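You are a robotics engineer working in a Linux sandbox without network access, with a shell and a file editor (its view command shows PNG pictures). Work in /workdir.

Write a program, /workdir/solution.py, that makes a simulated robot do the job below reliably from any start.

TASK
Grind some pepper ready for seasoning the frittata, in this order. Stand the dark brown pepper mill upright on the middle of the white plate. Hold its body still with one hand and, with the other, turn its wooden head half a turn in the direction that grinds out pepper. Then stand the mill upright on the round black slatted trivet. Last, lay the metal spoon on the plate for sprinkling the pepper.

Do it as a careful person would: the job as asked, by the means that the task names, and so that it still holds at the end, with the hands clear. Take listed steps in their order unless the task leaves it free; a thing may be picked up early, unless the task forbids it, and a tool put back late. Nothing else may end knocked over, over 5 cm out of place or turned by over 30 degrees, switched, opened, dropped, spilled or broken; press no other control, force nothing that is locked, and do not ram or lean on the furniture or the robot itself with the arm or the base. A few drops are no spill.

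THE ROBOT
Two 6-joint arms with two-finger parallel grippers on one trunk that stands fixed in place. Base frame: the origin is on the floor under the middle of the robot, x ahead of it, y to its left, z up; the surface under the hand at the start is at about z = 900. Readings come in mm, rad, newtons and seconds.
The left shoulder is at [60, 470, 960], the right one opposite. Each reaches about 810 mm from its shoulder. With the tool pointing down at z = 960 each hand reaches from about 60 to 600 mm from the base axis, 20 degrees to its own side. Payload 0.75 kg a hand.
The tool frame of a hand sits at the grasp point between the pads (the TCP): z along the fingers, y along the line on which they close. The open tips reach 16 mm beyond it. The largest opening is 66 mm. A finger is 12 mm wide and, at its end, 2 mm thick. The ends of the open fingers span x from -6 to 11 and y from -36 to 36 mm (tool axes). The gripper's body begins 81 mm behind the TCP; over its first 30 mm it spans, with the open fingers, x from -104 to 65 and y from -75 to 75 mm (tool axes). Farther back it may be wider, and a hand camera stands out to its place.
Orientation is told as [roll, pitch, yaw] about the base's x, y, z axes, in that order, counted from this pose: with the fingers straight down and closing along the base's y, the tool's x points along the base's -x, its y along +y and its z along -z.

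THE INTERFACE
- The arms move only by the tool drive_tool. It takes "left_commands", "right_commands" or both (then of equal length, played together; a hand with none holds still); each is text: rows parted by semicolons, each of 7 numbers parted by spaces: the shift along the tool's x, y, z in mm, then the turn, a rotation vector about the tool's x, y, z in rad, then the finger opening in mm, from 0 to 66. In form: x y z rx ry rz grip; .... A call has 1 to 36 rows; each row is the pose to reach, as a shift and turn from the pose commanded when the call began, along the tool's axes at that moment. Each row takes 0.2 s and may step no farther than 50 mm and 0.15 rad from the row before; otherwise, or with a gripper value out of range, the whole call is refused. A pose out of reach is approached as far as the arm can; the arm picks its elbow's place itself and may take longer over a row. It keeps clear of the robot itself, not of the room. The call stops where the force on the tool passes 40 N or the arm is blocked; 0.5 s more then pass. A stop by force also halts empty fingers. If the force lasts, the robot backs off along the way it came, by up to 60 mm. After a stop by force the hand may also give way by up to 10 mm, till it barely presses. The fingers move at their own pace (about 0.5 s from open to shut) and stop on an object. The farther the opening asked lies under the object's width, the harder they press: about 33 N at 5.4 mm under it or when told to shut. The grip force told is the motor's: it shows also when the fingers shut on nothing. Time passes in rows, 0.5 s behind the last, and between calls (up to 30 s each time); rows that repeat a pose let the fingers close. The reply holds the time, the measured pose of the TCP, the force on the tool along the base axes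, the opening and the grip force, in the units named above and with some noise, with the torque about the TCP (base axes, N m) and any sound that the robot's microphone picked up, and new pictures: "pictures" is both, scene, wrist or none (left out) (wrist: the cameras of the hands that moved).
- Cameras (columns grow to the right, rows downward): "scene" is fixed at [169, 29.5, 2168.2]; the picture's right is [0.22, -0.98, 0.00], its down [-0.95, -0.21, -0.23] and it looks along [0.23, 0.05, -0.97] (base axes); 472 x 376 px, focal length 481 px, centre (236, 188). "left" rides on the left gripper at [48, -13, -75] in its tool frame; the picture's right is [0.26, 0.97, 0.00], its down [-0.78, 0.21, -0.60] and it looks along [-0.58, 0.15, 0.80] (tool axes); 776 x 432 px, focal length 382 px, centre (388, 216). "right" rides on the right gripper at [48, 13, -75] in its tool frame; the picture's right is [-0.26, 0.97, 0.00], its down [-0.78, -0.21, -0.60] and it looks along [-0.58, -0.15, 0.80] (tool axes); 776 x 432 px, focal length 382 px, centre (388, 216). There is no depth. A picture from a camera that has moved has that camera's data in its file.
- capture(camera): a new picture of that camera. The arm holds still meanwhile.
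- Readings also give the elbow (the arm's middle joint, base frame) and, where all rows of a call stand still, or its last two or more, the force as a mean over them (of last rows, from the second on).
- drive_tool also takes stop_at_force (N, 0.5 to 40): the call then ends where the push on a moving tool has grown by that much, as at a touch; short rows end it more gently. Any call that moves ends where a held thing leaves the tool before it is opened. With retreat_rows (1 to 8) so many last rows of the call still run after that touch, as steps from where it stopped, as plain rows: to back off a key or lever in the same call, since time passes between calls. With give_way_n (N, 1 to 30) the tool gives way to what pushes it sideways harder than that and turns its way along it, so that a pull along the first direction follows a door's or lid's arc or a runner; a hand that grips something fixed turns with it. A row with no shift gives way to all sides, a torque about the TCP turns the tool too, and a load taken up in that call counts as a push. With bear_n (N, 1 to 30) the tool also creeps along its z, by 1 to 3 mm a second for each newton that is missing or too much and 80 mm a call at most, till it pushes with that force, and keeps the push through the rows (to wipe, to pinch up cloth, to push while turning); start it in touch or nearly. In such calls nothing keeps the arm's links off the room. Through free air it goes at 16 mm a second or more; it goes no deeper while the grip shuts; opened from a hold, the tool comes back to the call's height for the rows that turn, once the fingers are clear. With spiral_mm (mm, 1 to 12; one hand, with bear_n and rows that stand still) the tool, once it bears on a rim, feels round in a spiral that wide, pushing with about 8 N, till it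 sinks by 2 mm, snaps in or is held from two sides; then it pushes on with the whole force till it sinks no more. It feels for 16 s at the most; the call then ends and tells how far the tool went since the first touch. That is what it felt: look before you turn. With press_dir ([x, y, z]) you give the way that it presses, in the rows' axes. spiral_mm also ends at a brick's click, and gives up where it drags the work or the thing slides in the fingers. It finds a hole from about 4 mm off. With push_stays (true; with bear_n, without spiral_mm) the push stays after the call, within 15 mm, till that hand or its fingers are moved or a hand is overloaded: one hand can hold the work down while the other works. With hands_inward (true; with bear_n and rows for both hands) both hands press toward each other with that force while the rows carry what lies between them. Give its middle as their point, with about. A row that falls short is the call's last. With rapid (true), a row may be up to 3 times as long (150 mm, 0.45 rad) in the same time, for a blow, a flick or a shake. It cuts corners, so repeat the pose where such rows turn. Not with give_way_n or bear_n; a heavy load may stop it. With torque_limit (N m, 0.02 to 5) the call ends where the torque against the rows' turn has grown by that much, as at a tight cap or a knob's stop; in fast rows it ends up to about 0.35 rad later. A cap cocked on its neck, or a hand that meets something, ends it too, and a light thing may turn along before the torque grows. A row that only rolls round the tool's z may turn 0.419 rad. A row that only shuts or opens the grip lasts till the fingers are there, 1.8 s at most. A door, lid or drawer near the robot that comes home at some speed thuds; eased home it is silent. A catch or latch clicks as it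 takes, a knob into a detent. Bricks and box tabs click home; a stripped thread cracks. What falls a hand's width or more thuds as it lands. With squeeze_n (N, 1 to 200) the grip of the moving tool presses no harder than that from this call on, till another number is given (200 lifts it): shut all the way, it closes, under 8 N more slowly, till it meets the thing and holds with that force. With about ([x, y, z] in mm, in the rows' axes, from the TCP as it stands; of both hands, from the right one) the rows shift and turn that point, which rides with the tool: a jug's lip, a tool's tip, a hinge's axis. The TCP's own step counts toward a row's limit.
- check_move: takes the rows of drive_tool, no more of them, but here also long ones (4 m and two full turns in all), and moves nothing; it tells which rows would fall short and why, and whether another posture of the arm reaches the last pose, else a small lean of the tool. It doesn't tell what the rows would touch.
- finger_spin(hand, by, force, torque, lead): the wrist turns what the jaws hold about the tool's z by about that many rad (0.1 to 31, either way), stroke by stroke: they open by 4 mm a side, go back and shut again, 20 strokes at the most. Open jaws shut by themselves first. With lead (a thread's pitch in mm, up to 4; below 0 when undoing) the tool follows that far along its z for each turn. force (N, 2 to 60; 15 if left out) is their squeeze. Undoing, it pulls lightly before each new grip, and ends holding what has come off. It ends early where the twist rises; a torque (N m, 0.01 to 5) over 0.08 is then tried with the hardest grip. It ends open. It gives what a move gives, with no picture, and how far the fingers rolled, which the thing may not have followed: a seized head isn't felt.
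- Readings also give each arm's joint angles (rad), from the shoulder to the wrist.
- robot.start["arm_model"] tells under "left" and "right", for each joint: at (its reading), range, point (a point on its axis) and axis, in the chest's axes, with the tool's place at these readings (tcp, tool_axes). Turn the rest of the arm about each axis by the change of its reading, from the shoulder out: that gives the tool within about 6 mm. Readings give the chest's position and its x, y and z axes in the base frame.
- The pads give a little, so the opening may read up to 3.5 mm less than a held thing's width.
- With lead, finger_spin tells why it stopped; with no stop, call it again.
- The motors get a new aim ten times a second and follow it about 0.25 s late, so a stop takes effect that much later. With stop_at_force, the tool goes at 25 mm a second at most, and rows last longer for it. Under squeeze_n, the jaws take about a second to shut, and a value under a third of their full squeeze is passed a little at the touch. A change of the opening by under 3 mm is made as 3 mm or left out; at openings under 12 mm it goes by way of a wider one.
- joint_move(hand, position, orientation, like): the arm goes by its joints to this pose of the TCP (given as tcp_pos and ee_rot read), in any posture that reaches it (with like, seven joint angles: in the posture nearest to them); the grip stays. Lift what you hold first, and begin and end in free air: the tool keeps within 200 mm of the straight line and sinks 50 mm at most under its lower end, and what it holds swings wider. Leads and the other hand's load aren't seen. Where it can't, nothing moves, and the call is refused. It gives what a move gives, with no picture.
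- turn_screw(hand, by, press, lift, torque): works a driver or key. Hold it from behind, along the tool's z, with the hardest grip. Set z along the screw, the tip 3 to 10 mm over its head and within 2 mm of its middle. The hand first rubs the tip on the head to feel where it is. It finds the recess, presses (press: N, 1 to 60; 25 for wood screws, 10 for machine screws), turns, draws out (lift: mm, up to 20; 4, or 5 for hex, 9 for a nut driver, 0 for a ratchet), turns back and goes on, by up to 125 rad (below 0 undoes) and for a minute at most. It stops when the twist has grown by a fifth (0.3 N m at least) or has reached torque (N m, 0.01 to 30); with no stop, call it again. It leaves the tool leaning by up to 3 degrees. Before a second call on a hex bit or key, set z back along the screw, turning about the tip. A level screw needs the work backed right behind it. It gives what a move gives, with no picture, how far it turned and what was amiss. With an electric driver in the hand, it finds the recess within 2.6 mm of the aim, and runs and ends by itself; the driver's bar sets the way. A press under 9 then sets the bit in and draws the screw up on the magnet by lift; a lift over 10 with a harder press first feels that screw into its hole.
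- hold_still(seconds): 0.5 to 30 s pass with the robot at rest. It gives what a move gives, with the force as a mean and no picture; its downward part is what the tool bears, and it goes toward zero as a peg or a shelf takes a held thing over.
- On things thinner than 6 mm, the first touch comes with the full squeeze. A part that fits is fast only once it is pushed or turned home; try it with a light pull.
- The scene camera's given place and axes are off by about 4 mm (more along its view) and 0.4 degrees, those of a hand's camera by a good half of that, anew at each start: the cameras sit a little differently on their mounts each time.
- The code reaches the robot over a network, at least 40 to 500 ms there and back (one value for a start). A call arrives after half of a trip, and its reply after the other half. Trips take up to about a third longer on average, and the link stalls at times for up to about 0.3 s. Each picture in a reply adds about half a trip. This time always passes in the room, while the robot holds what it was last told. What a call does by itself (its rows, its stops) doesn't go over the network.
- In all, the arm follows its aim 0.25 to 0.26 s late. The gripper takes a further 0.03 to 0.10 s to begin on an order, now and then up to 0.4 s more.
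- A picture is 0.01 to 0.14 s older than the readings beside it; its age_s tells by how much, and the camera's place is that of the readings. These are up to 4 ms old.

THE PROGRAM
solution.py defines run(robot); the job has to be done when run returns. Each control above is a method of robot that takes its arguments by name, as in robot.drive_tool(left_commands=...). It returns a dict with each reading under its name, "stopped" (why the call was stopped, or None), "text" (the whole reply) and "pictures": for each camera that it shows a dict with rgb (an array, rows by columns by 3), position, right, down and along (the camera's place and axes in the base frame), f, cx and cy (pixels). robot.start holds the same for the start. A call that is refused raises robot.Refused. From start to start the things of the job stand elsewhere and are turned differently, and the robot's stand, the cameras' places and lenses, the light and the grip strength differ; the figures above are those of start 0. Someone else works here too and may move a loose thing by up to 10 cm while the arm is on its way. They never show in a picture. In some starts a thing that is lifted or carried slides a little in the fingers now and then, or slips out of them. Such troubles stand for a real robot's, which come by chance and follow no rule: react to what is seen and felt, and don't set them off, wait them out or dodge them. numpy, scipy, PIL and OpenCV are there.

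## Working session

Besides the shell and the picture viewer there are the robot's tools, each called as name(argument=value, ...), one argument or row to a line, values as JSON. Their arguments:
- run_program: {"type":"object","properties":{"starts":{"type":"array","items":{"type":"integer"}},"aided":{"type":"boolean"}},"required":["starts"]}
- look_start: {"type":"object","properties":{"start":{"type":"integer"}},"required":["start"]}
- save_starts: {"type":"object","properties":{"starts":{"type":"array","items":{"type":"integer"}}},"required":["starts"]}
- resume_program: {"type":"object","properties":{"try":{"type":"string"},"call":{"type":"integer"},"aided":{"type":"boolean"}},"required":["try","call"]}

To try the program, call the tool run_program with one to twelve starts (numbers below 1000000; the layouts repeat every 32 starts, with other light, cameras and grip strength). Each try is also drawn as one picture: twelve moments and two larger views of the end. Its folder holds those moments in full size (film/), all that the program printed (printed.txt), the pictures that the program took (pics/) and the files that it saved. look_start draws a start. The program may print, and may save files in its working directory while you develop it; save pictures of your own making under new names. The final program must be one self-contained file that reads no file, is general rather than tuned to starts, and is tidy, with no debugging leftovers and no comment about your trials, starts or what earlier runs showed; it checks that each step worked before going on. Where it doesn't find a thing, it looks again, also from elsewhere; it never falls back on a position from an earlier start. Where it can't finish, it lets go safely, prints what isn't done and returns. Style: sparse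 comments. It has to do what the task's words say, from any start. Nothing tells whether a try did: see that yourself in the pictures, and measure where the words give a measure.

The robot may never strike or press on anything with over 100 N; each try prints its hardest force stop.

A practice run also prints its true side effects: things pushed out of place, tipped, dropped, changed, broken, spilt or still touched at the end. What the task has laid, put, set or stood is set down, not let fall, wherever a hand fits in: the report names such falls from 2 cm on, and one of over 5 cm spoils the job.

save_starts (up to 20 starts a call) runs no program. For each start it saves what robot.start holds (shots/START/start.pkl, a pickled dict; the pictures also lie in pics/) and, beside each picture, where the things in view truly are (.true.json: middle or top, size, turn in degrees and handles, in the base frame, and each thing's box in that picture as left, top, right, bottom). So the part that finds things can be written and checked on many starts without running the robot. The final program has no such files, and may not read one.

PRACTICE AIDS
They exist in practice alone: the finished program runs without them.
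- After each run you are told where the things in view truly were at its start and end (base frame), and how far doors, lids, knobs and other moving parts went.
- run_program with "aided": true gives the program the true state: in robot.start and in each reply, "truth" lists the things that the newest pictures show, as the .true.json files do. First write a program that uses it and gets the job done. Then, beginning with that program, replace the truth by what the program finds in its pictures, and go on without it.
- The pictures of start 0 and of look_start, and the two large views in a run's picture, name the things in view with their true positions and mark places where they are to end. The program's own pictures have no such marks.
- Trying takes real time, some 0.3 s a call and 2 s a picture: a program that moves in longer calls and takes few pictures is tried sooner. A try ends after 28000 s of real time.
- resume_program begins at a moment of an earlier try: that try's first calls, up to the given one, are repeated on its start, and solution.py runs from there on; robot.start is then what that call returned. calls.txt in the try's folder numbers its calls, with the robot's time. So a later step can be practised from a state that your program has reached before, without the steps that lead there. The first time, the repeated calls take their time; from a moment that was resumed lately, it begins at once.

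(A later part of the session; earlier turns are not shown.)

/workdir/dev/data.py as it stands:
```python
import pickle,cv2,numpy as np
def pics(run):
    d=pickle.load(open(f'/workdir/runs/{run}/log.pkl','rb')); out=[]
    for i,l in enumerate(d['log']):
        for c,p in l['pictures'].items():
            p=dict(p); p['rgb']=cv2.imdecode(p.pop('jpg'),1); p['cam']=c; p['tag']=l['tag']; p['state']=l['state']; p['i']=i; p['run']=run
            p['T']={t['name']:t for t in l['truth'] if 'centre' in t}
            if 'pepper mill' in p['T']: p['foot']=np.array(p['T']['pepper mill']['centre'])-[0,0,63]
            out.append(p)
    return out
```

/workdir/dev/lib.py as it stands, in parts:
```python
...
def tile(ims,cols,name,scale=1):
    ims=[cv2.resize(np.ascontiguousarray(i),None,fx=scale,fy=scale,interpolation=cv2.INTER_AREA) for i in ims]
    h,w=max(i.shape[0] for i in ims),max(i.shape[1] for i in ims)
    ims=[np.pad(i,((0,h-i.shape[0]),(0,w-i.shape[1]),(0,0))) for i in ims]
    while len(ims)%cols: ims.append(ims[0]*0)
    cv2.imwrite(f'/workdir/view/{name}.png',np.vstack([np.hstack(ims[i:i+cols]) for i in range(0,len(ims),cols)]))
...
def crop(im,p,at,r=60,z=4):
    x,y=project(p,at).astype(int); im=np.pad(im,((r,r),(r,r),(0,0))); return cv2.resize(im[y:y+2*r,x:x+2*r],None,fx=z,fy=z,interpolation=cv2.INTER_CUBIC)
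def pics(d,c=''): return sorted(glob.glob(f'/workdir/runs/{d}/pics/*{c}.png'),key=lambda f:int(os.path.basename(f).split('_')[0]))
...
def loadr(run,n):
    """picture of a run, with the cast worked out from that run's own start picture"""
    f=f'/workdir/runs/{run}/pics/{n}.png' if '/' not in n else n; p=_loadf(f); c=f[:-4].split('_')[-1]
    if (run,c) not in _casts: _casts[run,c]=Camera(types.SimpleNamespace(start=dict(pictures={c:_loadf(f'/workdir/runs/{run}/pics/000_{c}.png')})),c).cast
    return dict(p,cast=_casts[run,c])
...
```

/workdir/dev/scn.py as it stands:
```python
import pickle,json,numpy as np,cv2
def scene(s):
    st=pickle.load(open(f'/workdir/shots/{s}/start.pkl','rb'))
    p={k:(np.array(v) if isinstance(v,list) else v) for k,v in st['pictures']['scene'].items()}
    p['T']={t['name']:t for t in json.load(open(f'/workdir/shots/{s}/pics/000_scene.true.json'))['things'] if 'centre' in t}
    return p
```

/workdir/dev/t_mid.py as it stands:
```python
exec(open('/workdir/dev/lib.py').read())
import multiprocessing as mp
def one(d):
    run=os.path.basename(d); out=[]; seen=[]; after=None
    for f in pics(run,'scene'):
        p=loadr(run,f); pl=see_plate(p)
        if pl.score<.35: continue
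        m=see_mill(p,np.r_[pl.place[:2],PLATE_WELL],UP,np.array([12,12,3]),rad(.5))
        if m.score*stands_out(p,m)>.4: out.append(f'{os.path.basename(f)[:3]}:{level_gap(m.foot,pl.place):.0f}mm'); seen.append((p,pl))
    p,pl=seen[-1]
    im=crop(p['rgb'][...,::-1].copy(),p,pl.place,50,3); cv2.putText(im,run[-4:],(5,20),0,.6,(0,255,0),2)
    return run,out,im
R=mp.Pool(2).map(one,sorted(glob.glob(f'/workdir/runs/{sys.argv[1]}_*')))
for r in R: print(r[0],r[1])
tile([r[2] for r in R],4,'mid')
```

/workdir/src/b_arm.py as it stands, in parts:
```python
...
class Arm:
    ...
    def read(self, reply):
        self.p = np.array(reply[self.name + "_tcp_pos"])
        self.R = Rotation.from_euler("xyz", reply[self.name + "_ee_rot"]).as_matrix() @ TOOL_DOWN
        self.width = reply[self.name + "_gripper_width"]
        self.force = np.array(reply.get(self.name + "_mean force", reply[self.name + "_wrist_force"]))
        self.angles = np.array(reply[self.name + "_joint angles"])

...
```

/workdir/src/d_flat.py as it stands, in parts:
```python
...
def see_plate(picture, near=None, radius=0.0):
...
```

run_program(
  starts=[1052,1084,1116,1058,1060,1061,1062,1063,1065,1066,1067,1068],
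)

```text
start 1052: the program ran to its end; ended at 238 s after 160 calls; force stops 0; side effects: none; picture: runs/048_start1052/film.png
truly, at the start (base frame, mm): pepper mill middle [592.0, 68.0, 1001.0], turned -90.0 degrees; dinner plate middle [385.0, 50.0, 912.0], turned -90.0 degrees; pepper mill head middle [592.0, 68.0, 1090.0], turned to 0.0 degrees (shut 0.0, open 360.0); trivet top [365.0, 342.0, 918.0], turned 96.0 degrees; spoon middle [305.0, -239.0, 909.0], turned -145.0 degrees; trivet middle [365.0, 342.0, 909.0], turned 96.0 degrees; salt mill head middle [630.0, -510.0, 1052.0], turned to 0.0 degrees (shut 0.0, open 360.0); salt mill middle [630.0, -510.0, 963.0], turned -90.0 degrees; back left burner knob middle [598.0, 308.0, 917.0], turned to 0.0 degrees (shut 0.0, open 180.0)
truly, at the end (base frame, mm): pepper mill middle [367.0, 346.0, 981.0], turned -77.0 degrees; dinner plate middle [386.0, 49.0, 912.0], turned -90.0 degrees; pepper mill head middle [367.0, 346.0, 1070.0], turned to 186.4 degrees (shut 0.0, open 360.0); trivet top [365.0, 342.0, 918.0], turned 96.0 degrees; spoon middle [391.0, 55.0, 921.0], turned -133.0 degrees; pepper mill nut middle [367.0, 346.0, 1102.0], turned to 0.0 degrees (shut 0.0, open 180.0); trivet middle [365.0, 342.0, 909.0], turned 96.0 degrees; salt mill nut middle [630.0, -510.0, 1084.0], turned to 0.0 degrees (shut 0.0, open 180.0); salt mill head middle [630.0, -510.0, 1052.0], turned to 0.0 degrees (shut 0.0, open 360.0); salt mill middle [630.0, -510.0, 963.0], turned -90.0 degrees; back left burner knob middle [598.0, 308.0, 917.0], turned to 0.0 degrees (shut 0.0, open 180.0)
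truly, parts that move: pepper mill head turns from 0 (shut) to 360 (open) degrees: 0 at the start, 0 to 186.4 on the way, 186.4 at the end; salt mill head turns from 0 (shut) to 360 (open) degrees: 0 at the start, 0 to 0 on the way, 0 at the end; back left burner knob turns from 0 (shut) to 180 (open) degrees: 0 at the start, 0 to 0 on the way, 0 at the end; pepper mill nut turns from 0 (shut) to 180 (open) degrees: 0 at the start, 0 to 0 on the way, 0 at the end; front left burner knob turns from 0 (shut) to 180 (open) degrees: 0 at the start, 0 to 0 on the way, 0 at the end; back middle burner knob turns from 0 (shut) to 180 (open) degrees: 0 at the start, 0 to 0 on the way, 0 at the end; salt mill nut turns from 0 (shut) to 180 (open) degrees: 0 at the start, 0 to 0 on the way, 0 at the end; oven temperature dial turns from 0 (shut) to 260 (open) degrees: 0 at the start, 0 to 0 on the way, 0 at the end
Done.

start 1084: the program ran to its end; ended at 253 s after 167 calls; force stops 0; side effects: none; picture: runs/048_start1084/film.png
truly, at the start (base frame, mm): pepper mill middle [592.0, 68.0, 1001.0], turned -90.0 degrees; dinner plate middle [385.0, 50.0, 912.0], turned -90.0 degrees; pepper mill head middle [592.0, 68.0, 1090.0], turned to 0.0 degrees (shut 0.0, open 360.0); trivet top [365.0, 342.0, 918.0], turned 96.0 degrees; spoon middle [305.0, -239.0, 909.0], turned -145.0 degrees; trivet middle [365.0, 342.0, 909.0], turned 96.0 degrees; salt mill nut middle [630.0, -510.0, 1084.0], turned to 0.0 degrees (shut 0.0, open 180.0); salt mill head middle [630.0, -510.0, 1052.0], turned to 0.0 degrees (shut 0.0, open 360.0); oven temperature dial middle [219.0, 530.0, 796.0], turned to 0.0 degrees (shut 0.0, open 260.0); salt mill middle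 [630.0, -510.0, 963.0], turned -90.0 degrees; back left burner knob middle [598.0, 308.0, 917.0], turned to 0.0 degrees (shut 0.0, open 180.0)
truly, at the end (base frame, mm): pepper mill middle [362.0, 345.0, 981.0], turned -75.0 degrees; dinner plate middle [385.0, 49.0, 912.0], turned -90.0 degrees; pepper mill head middle [362.0, 345.0, 1070.0], turned to 186.9 degrees (shut 0.0, open 360.0); trivet top [365.0, 342.0, 918.0], turned 96.0 degrees; spoon middle [394.0, 52.0, 920.0], turned -125.0 degrees; pepper mill nut middle [362.0, 345.0, 1102.0], turned to 0.0 degrees (shut 0.0, open 180.0); trivet middle [365.0, 342.0, 909.0], turned 96.0 degrees; salt mill nut middle [630.0, -510.0, 1084.0], turned to 0.0 degrees (shut 0.0, open 180.0); salt mill head middle [630.0, -510.0, 1052.0], turned to 0.0 degrees (shut 0.0, open 360.0); oven temperature dial middle [219.0, 530.0, 796.0], turned to 0.0 degrees (shut 0.0, open 260.0); salt mill middle [630.0, -510.0, 963.0], turned -90.0 degrees; back left burner knob middle [598.0, 308.0, 917.0], turned to 0.0 degrees (shut 0.0, open 180.0)
truly, parts that move: pepper mill head turns from 0 (shut) to 360 (open) degrees: 0 at the start, -0.2 to 186.9 on the way, 186.9 at the end; salt mill nut turns from 0 (shut) to 180 (open) degrees: 0 at the start, 0 to 0 on the way, 0 at the end; salt mill head turns from 0 (shut) to 360 (open) degrees: 0 at the start, 0 to 0 on the way, 0 at the end; oven temperature dial turns from 0 (shut) to 260 (open) degrees: 0 at the start, 0 to 0 on the way, 0 at the end; back left burner knob turns from 0 (shut) to 180 (open) degrees: 0 at the start, 0 to 0 on the way, 0 at the end; pepper mill nut turns from 0 (shut) to 180 (open) degrees: 0 at the start, 0 to 0 on the way, 0 at the end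; front left burner knob turns from 0 (shut) to 180 (open) degrees: 0 at the start, 0 to 0 on the way, 0 at the end; top drawer unit drawer slides from 0 (shut) to 475 (open) mm: 0 at the start, 0 to 0 on the way, 0 at the end
Setback: the spoon is not where it was.
Done.

start 1116: the program ran to its end; ended at 267 s after 158 calls; force stops 0; side effects: none; picture: runs/048_start1116/film.png
truly, at the start (base frame, mm): pepper mill middle [592.0, 68.0, 1001.0], turned -90.0 degrees; dinner plate middle [385.0, 50.0, 912.0], turned -90.0 degrees; pepper mill head middle [592.0, 68.0, 1090.0], turned to 0.0 degrees (shut 0.0, open 360.0); trivet top [365.0, 342.0, 918.0], turned 96.0 degrees; spoon middle [305.0, -239.0, 909.0], turned -145.0 degrees; trivet middle [365.0, 342.0, 909.0], turned 96.0 degrees; salt mill head middle [630.0, -510.0, 1052.0], turned to 0.0 degrees (shut 0.0, open 360.0); salt mill middle [630.0, -510.0, 963.0], turned -90.0 degrees; back left burner knob middle [598.0, 308.0, 917.0], turned to 0.0 degrees (shut 0.0, open 180.0)
truly, at the end (base frame, mm): pepper mill middle [366.0, 340.0, 981.0], turned -75.0 degrees; dinner plate middle [387.0, 49.0, 912.0], turned -90.0 degrees; pepper mill head middle [366.0, 340.0, 1070.0], turned to 186.0 degrees (shut 0.0, open 360.0); trivet top [365.0, 342.0, 918.0], turned 96.0 degrees; spoon middle [380.0, 49.0, 922.0], turned -133.0 degrees; pepper mill nut middle [366.0, 340.0, 1102.0], turned to 0.0 degrees (shut 0.0, open 180.0); trivet middle [365.0, 342.0, 909.0], turned 96.0 degrees; salt mill nut middle [630.0, -510.0, 1084.0], turned to 0.0 degrees (shut 0.0, open 180.0); salt mill head middle [630.0, -510.0, 1052.0], turned to 0.0 degrees (shut 0.0, open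 360.0); salt mill middle [630.0, -510.0, 963.0], turned -90.0 degrees; back left burner knob middle [598.0, 308.0, 917.0], turned to 0.0 degrees (shut 0.0, open 180.0)
truly, parts that move: pepper mill head turns from 0 (shut) to 360 (open) degrees: 0 at the start, -0.2 to 186 on the way, 186 at the end; salt mill head turns from 0 (shut) to 360 (open) degrees: 0 at the start, 0 to 0 on the way, 0 at the end; back left burner knob turns from 0 (shut) to 180 (open) degrees: 0 at the start, 0 to 0 on the way, 0 at the end; pepper mill nut turns from 0 (shut) to 180 (open) degrees: 0 at the start, 0 to 0 on the way, 0 at the end; front left burner knob turns from 0 (shut) to 180 (open) degrees: 0 at the start, 0 to 0 on the way, 0 at the end; back middle burner knob turns from 0 (shut) to 180 (open) degrees: 0 at the start, 0 to 0 on the way, 0 at the end; salt mill nut turns from 0 (shut) to 180 (open) degrees: 0 at the start, 0 to 0 on the way, 0 at the end; front middle burner knob turns from 0 (shut) to 180 (open) degrees: 0 at the start, 0 to 0 on the way, 0 at the end
Done.

start 1058: the program ran to its end; ended at 312 s after 156 calls; force stops 0; side effects: none; picture: runs/048_start1058/film.png
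truly, at the start (base frame, mm): pepper mill middle [592.0, 118.0, 1001.0], turned -90.0 degrees; dinner plate middle [340.0, 167.0, 912.0], turned 86.0 degrees; pepper mill head middle [592.0, 118.0, 1090.0], turned to 0.0 degrees (shut 0.0, open 360.0); trivet top [422.0, 450.0, 918.0], turned -87.0 degrees; spoon middle [305.0, -208.0, 909.0], turned -126.0 degrees; trivet middle [422.0, 450.0, 909.0], turned -87.0 degrees; salt mill head middle [630.0, -460.0, 1052.0], turned to 0.0 degrees (shut 0.0, open 360.0); salt mill middle [630.0, -460.0, 963.0], turned -90.0 degrees; oven temperature dial middle [219.0, 580.0, 796.0], turned to 0.0 degrees (shut 0.0, open 260.0); back left burner knob middle [598.0, 358.0, 917.0], turned to 0.0 degrees (shut 0.0, open 180.0); front left burner knob middle [658.0, 358.0, 917.0], turned to 0.0 degrees (shut 0.0, open 180.0)
truly, at the end (base frame, mm): pepper mill middle [423.0, 444.0, 981.0], turned -62.0 degrees; dinner plate middle [340.0, 167.0, 912.0], turned 86.0 degrees; pepper mill head middle [423.0, 444.0, 1070.0], turned to 185.0 degrees (shut 0.0, open 360.0); trivet top [422.0, 450.0, 918.0], turned -87.0 degrees; spoon middle [345.0, 162.0, 923.0], turned -111.0 degrees; pepper mill nut middle [423.0, 444.0, 1102.0], turned to 0.0 degrees (shut 0.0, open 180.0); trivet middle [422.0, 450.0, 909.0], turned -87.0 degrees; salt mill nut middle [630.0, -460.0, 1084.0], turned to 0.0 degrees (shut 0.0, open 180.0); salt mill head middle [630.0, -460.0, 1052.0], turned to 0.0 degrees (shut 0.0, open 360.0); salt mill middle [630.0, -460.0, 963.0], turned -90.0 degrees; oven temperature dial middle [219.0, 580.0, 796.0], turned to 0.0 degrees (shut 0.0, open 260.0); back left burner knob middle [598.0, 358.0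, 917.0], turned to 0.0 degrees (shut 0.0, open 180.0)
truly, parts that move: pepper mill head turns from 0 (shut) to 360 (open) degrees: 0 at the start, 0 to 185 on the way, 185 at the end; salt mill head turns from 0 (shut) to 360 (open) degrees: 0 at the start, 0 to 0 on the way, 0 at the end; oven temperature dial turns from 0 (shut) to 260 (open) degrees: 0 at the start, 0 to 0 on the way, 0 at the end; back left burner knob turns from 0 (shut) to 180 (open) degrees: 0 at the start, 0 to 0 on the way, 0 at the end; front left burner knob turns from 0 (shut) to 180 (open) degrees: 0 at the start, 0 to 0 on the way, 0 at the end; top drawer unit drawer slides from 0 (shut) to 475 (open) mm: 0 at the start, 0 to 0 on the way, 0 at the end; back middle burner knob turns from 0 (shut) to 180 (open) degrees: 0 at the start, 0 to 0 on the way, 0 at the end; pepper mill nut turns from 0 (shut) to 180 (open) degrees: 0 at the start, 0 to 0 on the way, 0 at the end
Setback: the spoon is not where it was.
Done.

start 1060: the program ran to its end; ended at 275 s after 161 calls; force stops 0; side effects: none; picture: runs/048_start1060/film.png
truly, at the start (base frame, mm): pepper mill middle [592.0, 168.0, 1001.0], turned -90.0 degrees; dinner plate middle [385.0, 150.0, 912.0], turned -90.0 degrees; pepper mill head middle [592.0, 168.0, 1090.0], turned to 0.0 degrees (shut 0.0, open 360.0); trivet top [423.0, 491.0, 918.0], turned 17.0 degrees; spoon middle [326.0, -164.0, 909.0], turned -150.0 degrees; trivet middle [423.0, 491.0, 909.0], turned 17.0 degrees; salt mill head middle [630.0, -410.0, 1052.0], turned to 0.0 degrees (shut 0.0, open 360.0); back left burner knob middle [598.0, 408.0, 917.0], turned to 0.0 degrees (shut 0.0, open 180.0); salt mill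 middle [630.0, -410.0, 963.0], turned -90.0 degrees; oven temperature dial middle [219.0, 630.0, 796.0], turned to 0.0 degrees (shut 0.0, open 260.0); pepper mill nut middle [592.0, 168.0, 1122.0], turned to 0.0 degrees (shut 0.0, open 180.0); front left burner knob middle [658.0, 408.0, 917.0], turned to 0.0 degrees (shut 0.0, open 180.0)
truly, at the end (base frame, mm): pepper mill middle [423.0, 487.0, 981.0], turned -56.0 degrees; dinner plate middle [384.0, 147.0, 912.0], turned -90.0 degrees; pepper mill head middle [423.0, 487.0, 1070.0], turned to 185.4 degrees (shut 0.0, open 360.0); trivet top [423.0, 491.0, 918.0], turned 17.0 degrees; spoon middle [389.0, 144.0, 923.0], turned -121.0 degrees; pepper mill nut middle [423.0, 487.0, 1102.0], turned to 0.0 degrees (shut 0.0, open 180.0); trivet middle [423.0, 491.0, 909.0], turned 17.0 degrees; salt mill nut middle [630.0, -410.0, 1084.0], turned to 0.0 degrees (shut 0.0, open 180.0); salt mill head middle [630.0, -410.0, 1052.0], turned to 0.0 degrees (shut 0.0, open 360.0); back left burner knob middle [598.0, 408.0, 917.0], turned to 0.0 degrees (shut 0.0, open 180.0); salt mill middle [630.0, -410.0, 963.0], turned -90.0 degrees; oven temperature dial middle [219.0, 630.0, 796.0], turned to 0.0 degrees (shut 0.0, open 260.0)
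truly, parts that move: pepper mill head turns from 0 (shut) to 360 (open) degrees: 0 at the start, 0 to 185.4 on the way, 185.4 at the end; salt mill head turns from 0 (shut) to 360 (open) degrees: 0 at the start, 0 to 0 on the way, 0 at the end; back left burner knob turns from 0 (shut) to 180 (open) degrees: 0 at the start, 0 to 0 on the way, 0 at the end; oven temperature dial turns from 0 (shut) to 260 (open) degrees: 0 at the start, 0 to 0 on the way, 0 at the end; pepper mill nut turns from 0 (shut) to 180 (open) degrees: 0 at the start, 0 to 0 on the way, 0 at the end; front left burner knob turns from 0 (shut) to 180 (open) degrees: 0 at the start, 0 to 0 on the way, 0 at the end; top drawer unit drawer slides from 0 (shut) to 475 (open) mm: 0 at the start, 0 to 0 on the way, 0 at the end; back middle burner knob turns from 0 (shut) to 180 (open) degrees: 0 at the start, 0 to 0 on the way, 0 at the end
Done.

start 1061: the program ran to its end; ended at 316 s after 171 calls; force stops 0; side effects: none; picture: runs/048_start1061/film.png
truly, at the start (base frame, mm): pepper mill middle [592.0, 68.0, 1001.0], turned -90.0 degrees; dinner plate middle [371.0, 34.0, 912.0], turned -8.0 degrees; pepper mill head middle [592.0, 68.0, 1090.0], turned to 0.0 degrees (shut 0.0, open 360.0); trivet top [380.0, 341.0, 918.0], turned -129.0 degrees; spoon middle [399.0, -264.0, 909.0], turned 130.0 degrees; trivet middle [380.0, 341.0, 909.0], turned -129.0 degrees; salt mill head middle [630.0, -510.0, 1052.0], turned to 0.0 degrees (shut 0.0, open 360.0); oven temperature dial middle [219.0, 530.0, 796.0], turned to 0.0 degrees (shut 0.0, open 260.0); salt mill middle [630.0, -510.0, 963.0], turned -90.0 degrees; back left burner knob middle [598.0,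 308.0, 917.0], turned to 0.0 degrees (shut 0.0, open 180.0)
truly, at the end (base frame, mm): pepper mill middle [380.0, 338.0, 981.0], turned -78.0 degrees; dinner plate middle [371.0, 34.0, 912.0], turned -8.0 degrees; pepper mill head middle [380.0, 338.0, 1070.0], turned to 187.2 degrees (shut 0.0, open 360.0); trivet top [380.0, 341.0, 918.0], turned -129.0 degrees; spoon middle [373.0, 41.0, 921.0], turned -127.0 degrees; pepper mill nut middle [380.0, 338.0, 1102.0], turned to 0.0 degrees (shut 0.0, open 180.0); trivet middle [380.0, 341.0, 909.0], turned -129.0 degrees; salt mill nut middle [630.0, -510.0, 1084.0], turned to 0.0 degrees (shut 0.0, open 180.0); salt mill head middle [630.0, -510.0, 1052.0], turned to 0.0 degrees (shut 0.0, open 360.0); oven temperature dial middle [219.0, 530.0, 796.0], turned to 0.0 degrees (shut 0.0, open 260.0); salt mill middle [630.0, -510.0, 963.0], turned -90.0 degrees; back left burner knob middle [598.0, 308.0, 917.0], turned to 0.0 degrees (shut 0.0, open 180.0)
truly, parts that move: pepper mill head turns from 0 (shut) to 360 (open) degrees: 0 at the start, 0 to 187.2 on the way, 187.2 at the end; salt mill head turns from 0 (shut) to 360 (open) degrees: 0 at the start, 0 to 0 on the way, 0 at the end; oven temperature dial turns from 0 (shut) to 260 (open) degrees: 0 at the start, 0 to 0 on the way, 0 at the end; back left burner knob turns from 0 (shut) to 180 (open) degrees: 0 at the start, 0 to 0 on the way, 0 at the end; pepper mill nut turns from 0 (shut) to 180 (open) degrees: 0 at the start, 0 to 0 on the way, 0 at the end; front left burner knob turns from 0 (shut) to 180 (open) degrees: 0 at the start, 0 to 0 on the way, 0 at the end; top drawer unit drawer slides from 0 (shut) to 475 (open) mm: 0 at the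 start, 0 to 0 on the way, 0 at the end; salt mill nut turns from 0 (shut) to 180 (open) degrees: 0 at the start, 0 to 0 on the way, 0 at the end
Done.

start 1062: the program ran to its end; ended at 282 s after 159 calls; force stops 0; side effects: none; picture: runs/048_start1062/film.png
truly, at the start (base frame, mm): pepper mill middle [592.0, 118.0, 1001.0], turned -90.0 degrees; dinner plate middle [379.0, 140.0, 912.0], turned 93.0 degrees; pepper mill head middle [592.0, 118.0, 1090.0], turned to 0.0 degrees (shut 0.0, open 360.0); trivet top [446.0, 451.0, 918.0], turned 11.0 degrees; spoon middle [367.0, -144.0, 909.0], turned -135.0 degrees; trivet middle [446.0, 451.0, 909.0], turned 11.0 degrees; salt mill head middle [630.0, -460.0, 1052.0], turned to 0.0 degrees (shut 0.0, open 360.0); salt mill middle [630.0, -460.0, 963.0], turned -90.0 degrees; oven temperature dial middle [219.0, 580.0, 796.0], turned to 0.0 degrees (shut 0.0, open 260.0); back left burner knob middle [598.0, 358.0, 917.0], turned to 0.0 degrees (shut 0.0, open 180.0); front left burner knob middle [658.0, 358.0, 917.0], turned to 0.0 degrees (shut 0.0, open 180.0)
truly, at the end (base frame, mm): pepper mill middle [442.0, 451.0, 981.0], turned -58.0 degrees; dinner plate middle [379.0, 141.0, 912.0], turned 93.0 degrees; pepper mill head middle [442.0, 451.0, 1070.0], turned to 185.4 degrees (shut 0.0, open 360.0); trivet top [446.0, 451.0, 918.0], turned 11.0 degrees; spoon middle [375.0, 137.0, 922.0], turned -123.0 degrees; pepper mill nut middle [442.0, 451.0, 1102.0], turned to 0.0 degrees (shut 0.0, open 180.0); trivet middle [446.0, 451.0, 909.0], turned 11.0 degrees; salt mill nut middle [630.0, -460.0, 1084.0], turned to 0.0 degrees (shut 0.0, open 180.0); salt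 mill head middle [630.0, -460.0, 1052.0], turned to 0.0 degrees (shut 0.0, open 360.0); salt mill middle [630.0, -460.0, 963.0], turned -90.0 degrees; oven temperature dial middle [219.0, 580.0, 796.0], turned to 0.0 degrees (shut 0.0, open 260.0); back left burner knob middle [598.0, 358.0, 917.0], turned to 0.0 degrees (shut 0.0, open 180.0)
truly, parts that move: pepper mill head turns from 0 (shut) to 360 (open) degrees: 0 at the start, 0 to 185.4 on the way, 185.4 at the end; salt mill head turns from 0 (shut) to 360 (open) degrees: 0 at the start, 0 to 0 on the way, 0 at the end; oven temperature dial turns from 0 (shut) to 260 (open) degrees: 0 at the start, 0 to 0 on the way, 0 at the end; back left burner knob turns from 0 (shut) to 180 (open) degrees: 0 at the start, 0 to 0 on the way, 0 at the end; front left burner knob turns from 0 (shut) to 180 (open) degrees: 0 at the start, 0 to 0 on the way, 0 at the end; pepper mill nut turns from 0 (shut) to 180 (open) degrees: 0 at the start, 0 to 0 on the way, 0 at the end; top drawer unit drawer slides from 0 (shut) to 475 (open) mm: 0 at the start, 0 to 0 on the way, 0 at the end; back middle burner knob turns from 0 (shut) to 180 (open) degrees: 0 at the start, 0 to 0 on the way, 0 at the end
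Done.

start 1063: the program ran to its end; ended at 240 s after 158 calls; force stops 0; side effects: none; picture: runs/048_start1063/film.png
truly, at the start (base frame, mm): pepper mill middle [592.0, 118.0, 1001.0], turned -90.0 degrees; dinner plate middle [385.0, 100.0, 912.0], turned -90.0 degrees; pepper mill head middle [592.0, 118.0, 1090.0], turned to 0.0 degrees (shut 0.0, open 360.0); trivet top [352.0, 426.0, 918.0], turned -112.0 degrees; spoon middle [416.0, -216.0, 909.0], turned -36.0 degrees; trivet middle [352.0, 426.0, 909.0], turned -112.0 degrees; salt mill head middle [630.0, -460.0, 1052.0], turned to 0.0 degrees (shut 0.0, open 360.0); salt mill middle [630.0, -460.0, 963.0], turned -90.0 degrees; oven temperature dial middle [219.0, 580.0, 796.0], turned to 0.0 degrees (shut 0.0, open 260.0); back left burner knob middle [598.0, 358.0, 917.0], turned to 0.0 degrees (shut 0.0, open 180.0); front left burner knob middle [658.0, 358.0, 917.0], turned to 0.0 degrees (shut 0.0, open 180.0)
truly, at the end (base frame, mm): pepper mill middle [352.0, 423.0, 981.0], turned -65.0 degrees; dinner plate middle [386.0, 101.0, 912.0], turned -90.0 degrees; pepper mill head middle [352.0, 423.0, 1070.0], turned to 183.8 degrees (shut 0.0, open 360.0); trivet top [352.0, 426.0, 918.0], turned -112.0 degrees; spoon middle [371.0, 102.0, 921.0], turned 61.0 degrees; pepper mill nut middle [352.0, 423.0, 1102.0], turned to 0.0 degrees (shut 0.0, open 180.0); trivet middle [352.0, 426.0, 909.0], turned -112.0 degrees; salt mill nut middle [630.0, -460.0, 1084.0], turned to 0.0 degrees (shut 0.0, open 180.0); salt mill head middle [630.0, -460.0, 1052.0], turned to 0.0 degrees (shut 0.0, open 360.0); salt mill middle [630.0, -460.0, 963.0], turned -90.0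 degrees; oven temperature dial middle [219.0, 580.0, 796.0], turned to 0.0 degrees (shut 0.0, open 260.0); back left burner knob middle [598.0, 358.0, 917.0], turned to 0.0 degrees (shut 0.0, open 180.0)
truly, parts that move: pepper mill head turns from 0 (shut) to 360 (open) degrees: 0 at the start, -0.2 to 183.8 on the way, 183.8 at the end; salt mill head turns from 0 (shut) to 360 (open) degrees: 0 at the start, 0 to 0 on the way, 0 at the end; oven temperature dial turns from 0 (shut) to 260 (open) degrees: 0 at the start, 0 to 0 on the way, 0 at the end; back left burner knob turns from 0 (shut) to 180 (open) degrees: 0 at the start, 0 to 0 on the way, 0 at the end; front left burner knob turns from 0 (shut) to 180 (open) degrees: 0 at the start, 0 to 0 on the way, 0 at the end; pepper mill nut turns from 0 (shut) to 180 (open) degrees: 0 at the start, 0 to 0 on the way, 0 at the end; top drawer unit drawer slides from 0 (shut) to 475 (open) mm: 0 at the start, 0 to 0 on the way, 0 at the end; salt mill nut turns from 0 (shut) to 180 (open) degrees: 0 at the start, 0 to 0 on the way, 0 at the end
Done.

start 1065: the program ran to its end; ended at 293 s after 163 calls; force stops 0; side effects: none; picture: runs/048_start1065/film.png
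truly, at the start (base frame, mm): pepper mill middle [592.0, 168.0, 1001.0], turned -90.0 degrees; dinner plate middle [385.0, 150.0, 912.0], turned -90.0 degrees; pepper mill head middle [592.0, 168.0, 1090.0], turned to 0.0 degrees (shut 0.0, open 360.0); trivet top [303.0, 401.0, 918.0], turned 5.0 degrees; spoon middle [417.0, -182.0, 909.0], turned 149.0 degrees; trivet middle [303.0, 401.0, 909.0], turned 5.0 degrees; salt mill nut middle [630.0, -410.0, 1084.0], turned to 0.0 degrees (shut 0.0, open 180.0); salt mill head middle [630.0, -410.0, 1052.0], turned to 0.0 degrees (shut 0.0, open 360.0); back left burner knob middle [598.0, 408.0, 917.0], turned to 0.0 degrees (shut 0.0, open 180.0); salt mill middle [630.0, -410.0, 963.0], turned -90.0 degrees; oven temperature dial middle [219.0, 630.0, 796.0], turned to 0.0 degrees (shut 0.0, open 260.0); pepper mill nut middle [592.0, 168.0, 1122.0], turned to 0.0 degrees (shut 0.0, open 180.0); front left burner knob middle [658.0, 408.0, 917.0], turned to 0.0 degrees (shut 0.0, open 180.0)
truly, at the end (base frame, mm): pepper mill middle [301.0, 404.0, 981.0], turned -77.0 degrees; dinner plate middle [385.0, 150.0, 912.0], turned -90.0 degrees; pepper mill head middle [301.0, 404.0, 1070.0], turned to 184.8 degrees (shut 0.0, open 360.0); trivet top [303.0, 401.0, 918.0], turned 5.0 degrees; spoon middle [371.0, 144.0, 920.0], turned -116.0 degrees; pepper mill nut middle [301.0, 404.0, 1102.0], turned to 0.0 degrees (shut 0.0, open 180.0); trivet middle [303.0, 401.0, 909.0], turned 5.0 degrees; salt mill nut middle [630.0, -410.0, 1084.0], turned to 0.0 degrees (shut 0.0, open 180.0); salt mill head middle [630.0, -410.0, 1052.0], turned to 0.0 degrees (shut 0.0, open 360.0); salt mill middle [630.0,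 -410.0, 963.0], turned -90.0 degrees; back left burner knob middle [598.0, 408.0, 917.0], turned to 0.0 degrees (shut 0.0, open 180.0); oven temperature dial middle [219.0, 630.0, 796.0], turned to 0.0 degrees (shut 0.0, open 260.0)
truly, parts that move: pepper mill head turns from 0 (shut) to 360 (open) degrees: 0 at the start, -0.3 to 184.8 on the way, 184.8 at the end; salt mill nut turns from 0 (shut) to 180 (open) degrees: 0 at the start, 0 to 0 on the way, 0 at the end; salt mill head turns from 0 (shut) to 360 (open) degrees: 0 at the start, 0 to 0 on the way, 0 at the end; back left burner knob turns from 0 (shut) to 180 (open) degrees: 0 at the start, 0 to 0 on the way, 0 at the end; oven temperature dial turns from 0 (shut) to 260 (open) degrees: 0 at the start, 0 to 0 on the way, 0 at the end; pepper mill nut turns from 0 (shut) to 180 (open) degrees: 0 at the start, 0 to 0 on the way, 0 at the end; front left burner knob turns from 0 (shut) to 180 (open) degrees: 0 at the start, 0 to 0 on the way, 0 at the end; top drawer unit drawer slides from 0 (shut) to 475 (open) mm: 0 at the start, 0 to 0 on the way, 0 at the end
Done.

start 1066: the program ran to its end; ended at 246 s after 156 calls; force stops 0; side effects: none; picture: runs/048_start1066/film.png
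truly, at the start (base frame, mm): pepper mill middle [592.0, 68.0, 1001.0], turned -90.0 degrees; dinner plate middle [385.0, 50.0, 912.0], turned -90.0 degrees; pepper mill head middle [592.0, 68.0, 1090.0], turned to 0.0 degrees (shut 0.0, open 360.0); trivet top [341.0, 319.0, 918.0], turned 0.0 degrees; spoon middle [374.0, -217.0, 909.0], turned -136.0 degrees; trivet middle [341.0, 319.0, 909.0], turned 0.0 degrees; salt mill head middle [630.0, -510.0, 1052.0], turned to 0.0 degrees (shut 0.0, open 360.0); oven temperature dial middle [219.0, 530.0, 796.0], turned to 0.0 degrees (shut 0.0, open 260.0); salt mill middle [630.0, -510.0, 963.0], turned -90.0 degrees; back left burner knob middle [598.0, 308.0, 917.0], turned to 0.0 degrees (shut 0.0, open 180.0)
truly, at the end (base frame, mm): pepper mill middle [338.0, 313.0, 981.0], turned -83.0 degrees; dinner plate middle [385.0, 50.0, 912.0], turned -90.0 degrees; pepper mill head middle [338.0, 313.0, 1070.0], turned to 183.8 degrees (shut 0.0, open 360.0); trivet top [341.0, 319.0, 918.0], turned 0.0 degrees; spoon middle [382.0, 47.0, 922.0], turned -127.0 degrees; pepper mill nut middle [338.0, 313.0, 1102.0], turned to 0.0 degrees (shut 0.0, open 180.0); trivet middle [341.0, 319.0, 909.0], turned 0.0 degrees; salt mill nut middle [630.0, -510.0, 1084.0], turned to 0.0 degrees (shut 0.0, open 180.0); salt mill head middle [630.0, -510.0, 1052.0], turned to 0.0 degrees (shut 0.0, open 360.0); oven temperature dial middle [219.0, 530.0, 796.0], turned to 0.0 degrees (shut 0.0, open 260.0); salt mill middle [630.0, -510.0, 963.0], turned -90.0 degrees; back left burner knob middle [598.0, 308.0, 917.0], turned to 0.0 degrees (shut 0.0, open 180.0)
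truly, parts that move: pepper mill head turns from 0 (shut) to 360 (open) degrees: 0 at the start, 0 to 183.8 on the way, 183.8 at the end; salt mill head turns from 0 (shut) to 360 (open) degrees: 0 at the start, 0 to 0 on the way, 0 at the end; oven temperature dial turns from 0 (shut) to 260 (open) degrees: 0 at the start, 0 to 0 on the way, 0 at the end; back left burner knob turns from 0 (shut) to 180 (open) degrees: 0 at the start, 0 to 0 on the way, 0 at the end; pepper mill nut turns from 0 (shut) to 180 (open) degrees: 0 at the start, 0 to 0 on the way, 0 at the end; front left burner knob turns from 0 (shut) to 180 (open) degrees: 0 at the start, 0 to 0 on the way, 0 at the end; top drawer unit drawer slides from 0 (shut) to 475 (open) mm: 0 at the start, 0 to 0 on the way, 0 at the end; salt mill nut turns from 0 (shut) to 180 (open) degrees: 0 at the start, 0 to 0 on the way, 0 at the end
Done.

start 1067: the program ran to its end; ended at 239 s after 156 calls; force stops 0; side effects: none; picture: runs/048_start1067/film.png
truly, at the start (base frame, mm): pepper mill middle [592.0, 68.0, 1001.0], turned -90.0 degrees; dinner plate middle [334.0, 48.0, 912.0], turned -4.0 degrees; pepper mill head middle [592.0, 68.0, 1090.0], turned to 0.0 degrees (shut 0.0, open 360.0); trivet top [447.0, 356.0, 918.0], turned 160.0 degrees; spoon middle [317.0, -258.0, 909.0], turned 20.0 degrees; trivet middle [447.0, 356.0, 909.0], turned 160.0 degrees; salt mill head middle [630.0, -510.0, 1052.0], turned to 0.0 degrees (shut 0.0, open 360.0); salt mill middle [630.0, -510.0, 963.0], turned -90.0 degrees; back left burner knob middle [598.0, 308.0, 917.0], turned to 0.0 degrees (shut 0.0, open 180.0)
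truly, at the end (base frame, mm): pepper mill middle [450.0, 361.0, 981.0], turned -66.0 degrees; dinner plate middle [334.0, 48.0, 912.0], turned -4.0 degrees; pepper mill head middle [450.0, 361.0, 1070.0], turned to 184.7 degrees (shut 0.0, open 360.0); trivet top [447.0, 356.0, 918.0], turned 160.0 degrees; spoon middle [324.0, 36.0, 921.0], turned 61.0 degrees; pepper mill nut middle [450.0, 361.0, 1102.0], turned to 0.0 degrees (shut 0.0, open 180.0); trivet middle [447.0, 356.0, 909.0], turned 160.0 degrees; salt mill nut middle [630.0, -510.0, 1084.0], turned to 0.0 degrees (shut 0.0, open 180.0); salt mill head middle [630.0, -510.0, 1052.0], turned to 0.0 degrees (shut 0.0, open 360.0); salt mill middle [630.0, -510.0, 963.0], turned -90.0 degrees; back left burner knob middle [598.0, 308.0, 917.0], turned to 0.0 degrees (shut 0.0, open 180.0)
truly, parts that move: pepper mill head turns from 0 (shut) to 360 (open) degrees: 0 at the start, 0 to 184.8 on the way, 184.7 at the end; salt mill head turns from 0 (shut) to 360 (open) degrees: 0 at the start, 0 to 0 on the way, 0 at the end; back left burner knob turns from 0 (shut) to 180 (open) degrees: 0 at the start, 0 to 0 on the way, 0 at the end; pepper mill nut turns from 0 (shut) to 180 (open) degrees: 0 at the start, 0 to 0 on the way, 0 at the end; front left burner knob turns from 0 (shut) to 180 (open) degrees: 0 at the start, 0 to 0 on the way, 0 at the end; back middle burner knob turns from 0 (shut) to 180 (open) degrees: 0 at the start, 0 to 0 on the way, 0 at the end; salt mill nut turns from 0 (shut) to 180 (open) degrees: 0 at the start, 0 to 0 on the way, 0 at the end; front middle burner knob turns from 0 (shut) to 180 (open) degrees: 0 at the start, 0 to 0 on the way, 0 at the end
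Done.

start 1068: the program ran to its end; ended at 315 s after 161 calls; force stops 0; side effects: none; picture: runs/048_start1068/film.png
truly, at the start (base frame, mm): pepper mill middle [592.0, 68.0, 1001.0], turned -90.0 degrees; dinner plate middle [385.0, 50.0, 912.0], turned -90.0 degrees; pepper mill head middle [592.0, 68.0, 1090.0], turned to 0.0 degrees (shut 0.0, open 360.0); trivet top [450.0, 316.0, 918.0], turned -7.0 degrees; spoon middle [414.0, -207.0, 909.0], turned -49.0 degrees; trivet middle [450.0, 316.0, 909.0], turned -7.0 degrees; salt mill nut middle [630.0, -510.0, 1084.0], turned to 0.0 degrees (shut 0.0, open 180.0); salt mill head middle [630.0, -510.0, 1052.0], turned to 0.0 degrees (shut 0.0, open 360.0); oven temperature dial middle [219.0, 530.0, 796.0], turned to 0.0 degrees (shut 0.0, open 260.0); salt mill middle [630.0, -510.0, 963.0], turned -90.0 degrees; back left burner knob middle [598.0, 308.0, 917.0], turned to 0.0 degrees (shut 0.0, open 180.0)
truly, at the end (base frame, mm): pepper mill middle [446.0, 316.0, 981.0], turned -71.0 degrees; dinner plate middle [385.0, 50.0, 912.0], turned -90.0 degrees; pepper mill head middle [446.0, 316.0, 1070.0], turned to 182.2 degrees (shut 0.0, open 360.0); trivet top [450.0, 316.0, 918.0], turned -7.0 degrees; spoon middle [392.0, 61.0, 920.0], turned 51.0 degrees; pepper mill nut middle [446.0, 316.0, 1102.0], turned to 0.0 degrees (shut 0.0, open 180.0); trivet middle [450.0, 316.0, 909.0], turned -7.0 degrees; salt mill nut middle [630.0, -510.0, 1084.0], turned to 0.0 degrees (shut 0.0, open 180.0); salt mill head middle [630.0, -510.0, 1052.0], turned to 0.0 degrees (shut 0.0, open 360.0); oven temperature dial middle [219.0, 530.0, 796.0], turned to 0.0 degrees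 (shut 0.0, open 260.0); salt mill middle [630.0, -510.0, 963.0], turned -90.0 degrees; back left burner knob middle [598.0, 308.0, 917.0], turned to 0.0 degrees (shut 0.0, open 180.0)
truly, parts that move: pepper mill head turns from 0 (shut) to 360 (open) degrees: 0 at the start, 0 to 182.2 on the way, 182.2 at the end; salt mill nut turns from 0 (shut) to 180 (open) degrees: 0 at the start, 0 to 0 on the way, 0 at the end; salt mill head turns from 0 (shut) to 360 (open) degrees: 0 at the start, 0 to 0 on the way, 0 at the end; oven temperature dial turns from 0 (shut) to 260 (open) degrees: 0 at the start, 0 to 0 on the way, 0 at the end; back left burner knob turns from 0 (shut) to 180 (open) degrees: 0 at the start, 0 to 0 on the way, 0 at the end; pepper mill nut turns from 0 (shut) to 180 (open) degrees: 0 at the start, 0 to 0 on the way, 0 at the end; front left burner knob turns from 0 (shut) to 180 (open) degrees: 0 at the start, 0 to 0 on the way, 0 at the end; top drawer unit drawer slides from 0 (shut) to 475 (open) mm: 0 at the start, 0 to 0 on the way, 0 at the end
Done.
```

```bash
cd /workdir && cmp solution.py dev/clean_048.txt && echo same && python3 dev/t_mid.py 048; python3 dev/t_inhand3.py 048; ls; ls runs 2>/dev/null | tail -15
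```

```text
same
048_start1052 ['038:4mm', '105:7mm']
048_start1058 ['022:19mm', '042:2mm', '102:4mm']
048_start1060 ['022:22mm', '040:5mm', '107:4mm']
048_start1061 ['024:20mm', '040:1mm', '112:3mm']
048_start1062 ['022:15mm', '042:2mm', '104:3mm']
048_start1063 ['022:15mm', '039:5mm', '104:6mm']
048_start1065 ['024:17mm', '041:3mm', '106:4mm']
048_start1066 ['024:18mm', '040:2mm', '106:2mm']
048_start1067 ['024:22mm', '039:3mm', '100:3mm']
048_start1068 ['027:12mm', '045:3mm', '110:6mm']
048_start1084 ['022:11mm', '039:3mm', '104:7mm']
048_start1116 ['022:19mm', '040:6mm', '102:1mm']
24 cpu/carry 0.99
048_start1062 022 [h   81 pitch   62 side  -0 s0.67] [h   92 pitch   65 side  -1 s0.70] [h   91 pitch   65 side  -1 s0.69]
048_start1067 024 [h   80 pitch   61 side   0 s0.73] [h   89 pitch   61 side   0 s0.75] [h   91 pitch   63 side   1 s0.74]
__pycache__
dev
mk.sh
pics
runs
shots
solution.py
src
start0
view
047_start1057
047_start1059
047_start1064
048_start1052
048_start1058
048_start1060
048_start1061
048_start1062
048_start1063
048_start1065
048_start1066
048_start1067
048_start1068
048_start1084
048_start1116
```

```bash
cd /workdir && cat runs/048_start1084/printed.txt; echo ----; cat runs/048_start1058/printed.txt; echo ---; cat dev/t_inhand3.py | head -60; cat dev/t_spoonfilm.py; ls runs/048_start1084; wc solution.py
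```

```text
Setback: the spoon is not where it was.
Done.
----
Setback: the spoon is not where it was.
Done.
---
exec(open('/workdir/dev/t_inhand.py').read().split('def one')[0])
n=lambda f:int(os.path.basename(f).split('_')[0])
def desc(g): return f'[h {-g.foot@g.axis:4.0f} pitch {np.degrees(np.arctan2(-g.axis[0],-g.axis[2])):4.0f} side {np.degrees(np.arcsin(g.axis[1])):3.0f} s{g.score:.2f}]'
def one(d):
    run=os.path.basename(d); F=[f for f in pics(run) if n(f)>3]; out=[]
    for k,f in enumerate(F):
        if 'scene' not in f or k<3 or any('scene' in x for x in F[k-3:k]) or n(f)-n(F[k-1])!=1: continue
        c=F[k-1][:-4].split('_')[-1]; p=loadr(run,F[k-1]); P,R=tool(p,c)
        if np.arccos(-R[2,2])<rad(45): continue
        g=None; G=[]; t=time.process_time()
        for x in F[k-3:k]:
            p=loadr(run,x); P,R=tool(p,c)
            g=g or waist_grasp(np.arccos(-R[2,2]))
            try: g=feel_grasp(types.SimpleNamespace(width=37,p=P,R=R,look=lambda:p),g)
            except Failed: break
            G.append(g)
        if G: out.append((run,os.path.basename(f),G,time.process_time()-t))
    return out
D=[d for r in sys.argv[1:] for d in sorted(glob.glob(f'/workdir/runs/{r}_*'))]
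A=sum(mp.Pool(2).map(one,D),[])
print(len(A),'cpu/carry',np.mean([a[3] for a in A]).round(2))
for a in A:
    if len(a[2])<3 or max(np.linalg.norm(g.foot-a[2][0].foot) for g in a[2])>8: print(a[0],a[1][:3],*map(desc,a[2]))
exec(open('/workdir/dev/lib.py').read())
n=lambda f:int(os.path.basename(f).split('_')[0])
run,lo=sys.argv[1],int(sys.argv[2]); ims=[]
at=see_plate(loadr(run,'003_scene')).place+[0,-150,0]
for f in pics(run):
    if lo<=n(f):
        p=loadr(run,f); im=p['rgb'][...,::-1].copy()
        im=cv2.resize(crop(im,p,at,85,4),(200,200),interpolation=cv2.INTER_AREA) if 'scene' in f else cv2.resize(im[:,150:-150],(220,200),interpolation=cv2.INTER_AREA)
        cv2.putText(im,f'{n(f)}',(5,20),0,.6,(0,255,0),2); ims.append(im)
tile(ims,6,'a')
calls.txt
film
film.png
pics
printed.txt
solution.py
 1152  6823 53723 solution.py
```

```bash
cd /workdir && python3 - <<'E'
exec(open('/workdir/dev/lib.py').read())
ims=[]
for run in ['048_start1084','048_start1058']:
    F=[f for f in pics(run) if 'scene' in f]
    print(run,[os.path.basename(f)[:3] for f in F])
    for f in [F[0]]+F[-4:]:
        p=loadr(run,f); im=p['rgb'][...,::-1].copy()
        at=see_plate(loadr(run,'003_scene')).place+[0,-120,0]
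        im=cv2.resize(crop(im,p,at,85,4),(300,300),interpolation=cv2.INTER_AREA)
        cv2.putText(im,run[-4:]+' '+os.path.basename(f)[:3],(5,20),0,.6,(0,255,0),2); ims.append(im)
tile(ims,5,'a')
E
```

```text
048_start1084 ['000', '003', '022', '039', '104', '123', '142', '147', '157', '178', '193', '194']
048_start1058 ['000', '003', '022', '042', '102', '119', '137', '142', '152', '171', '184', '185']
```

View /workdir/view/a.png

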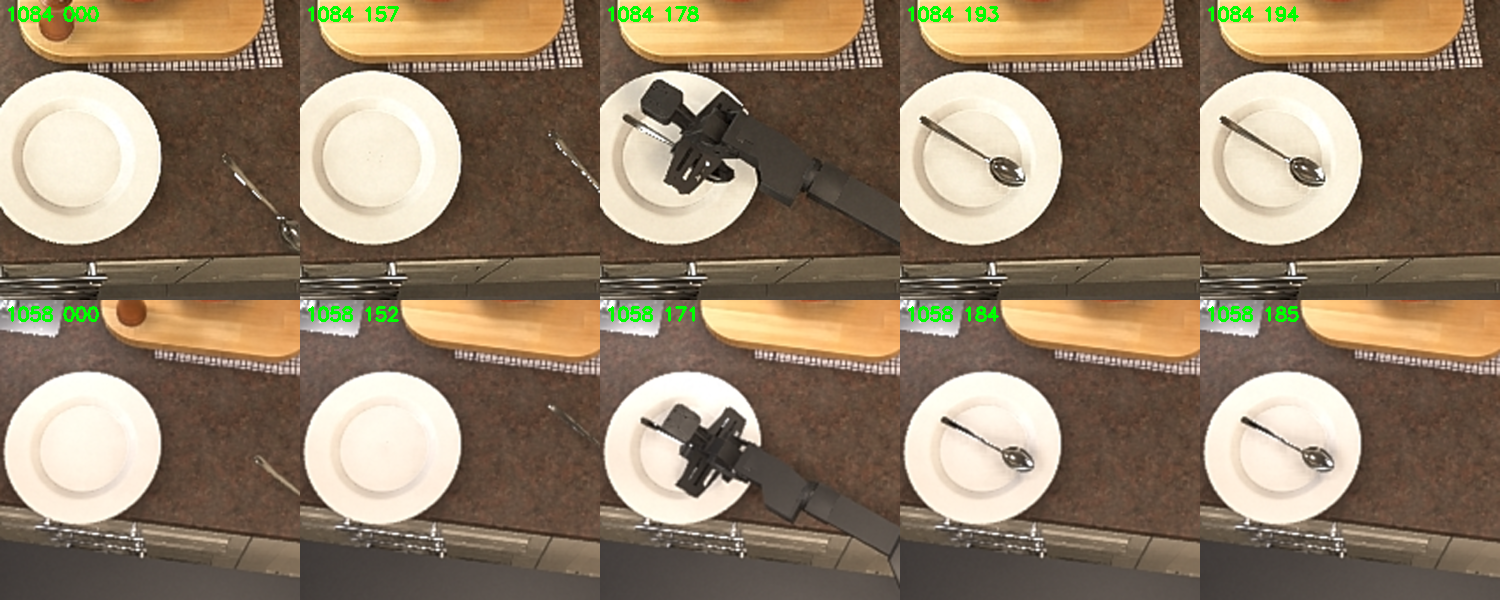

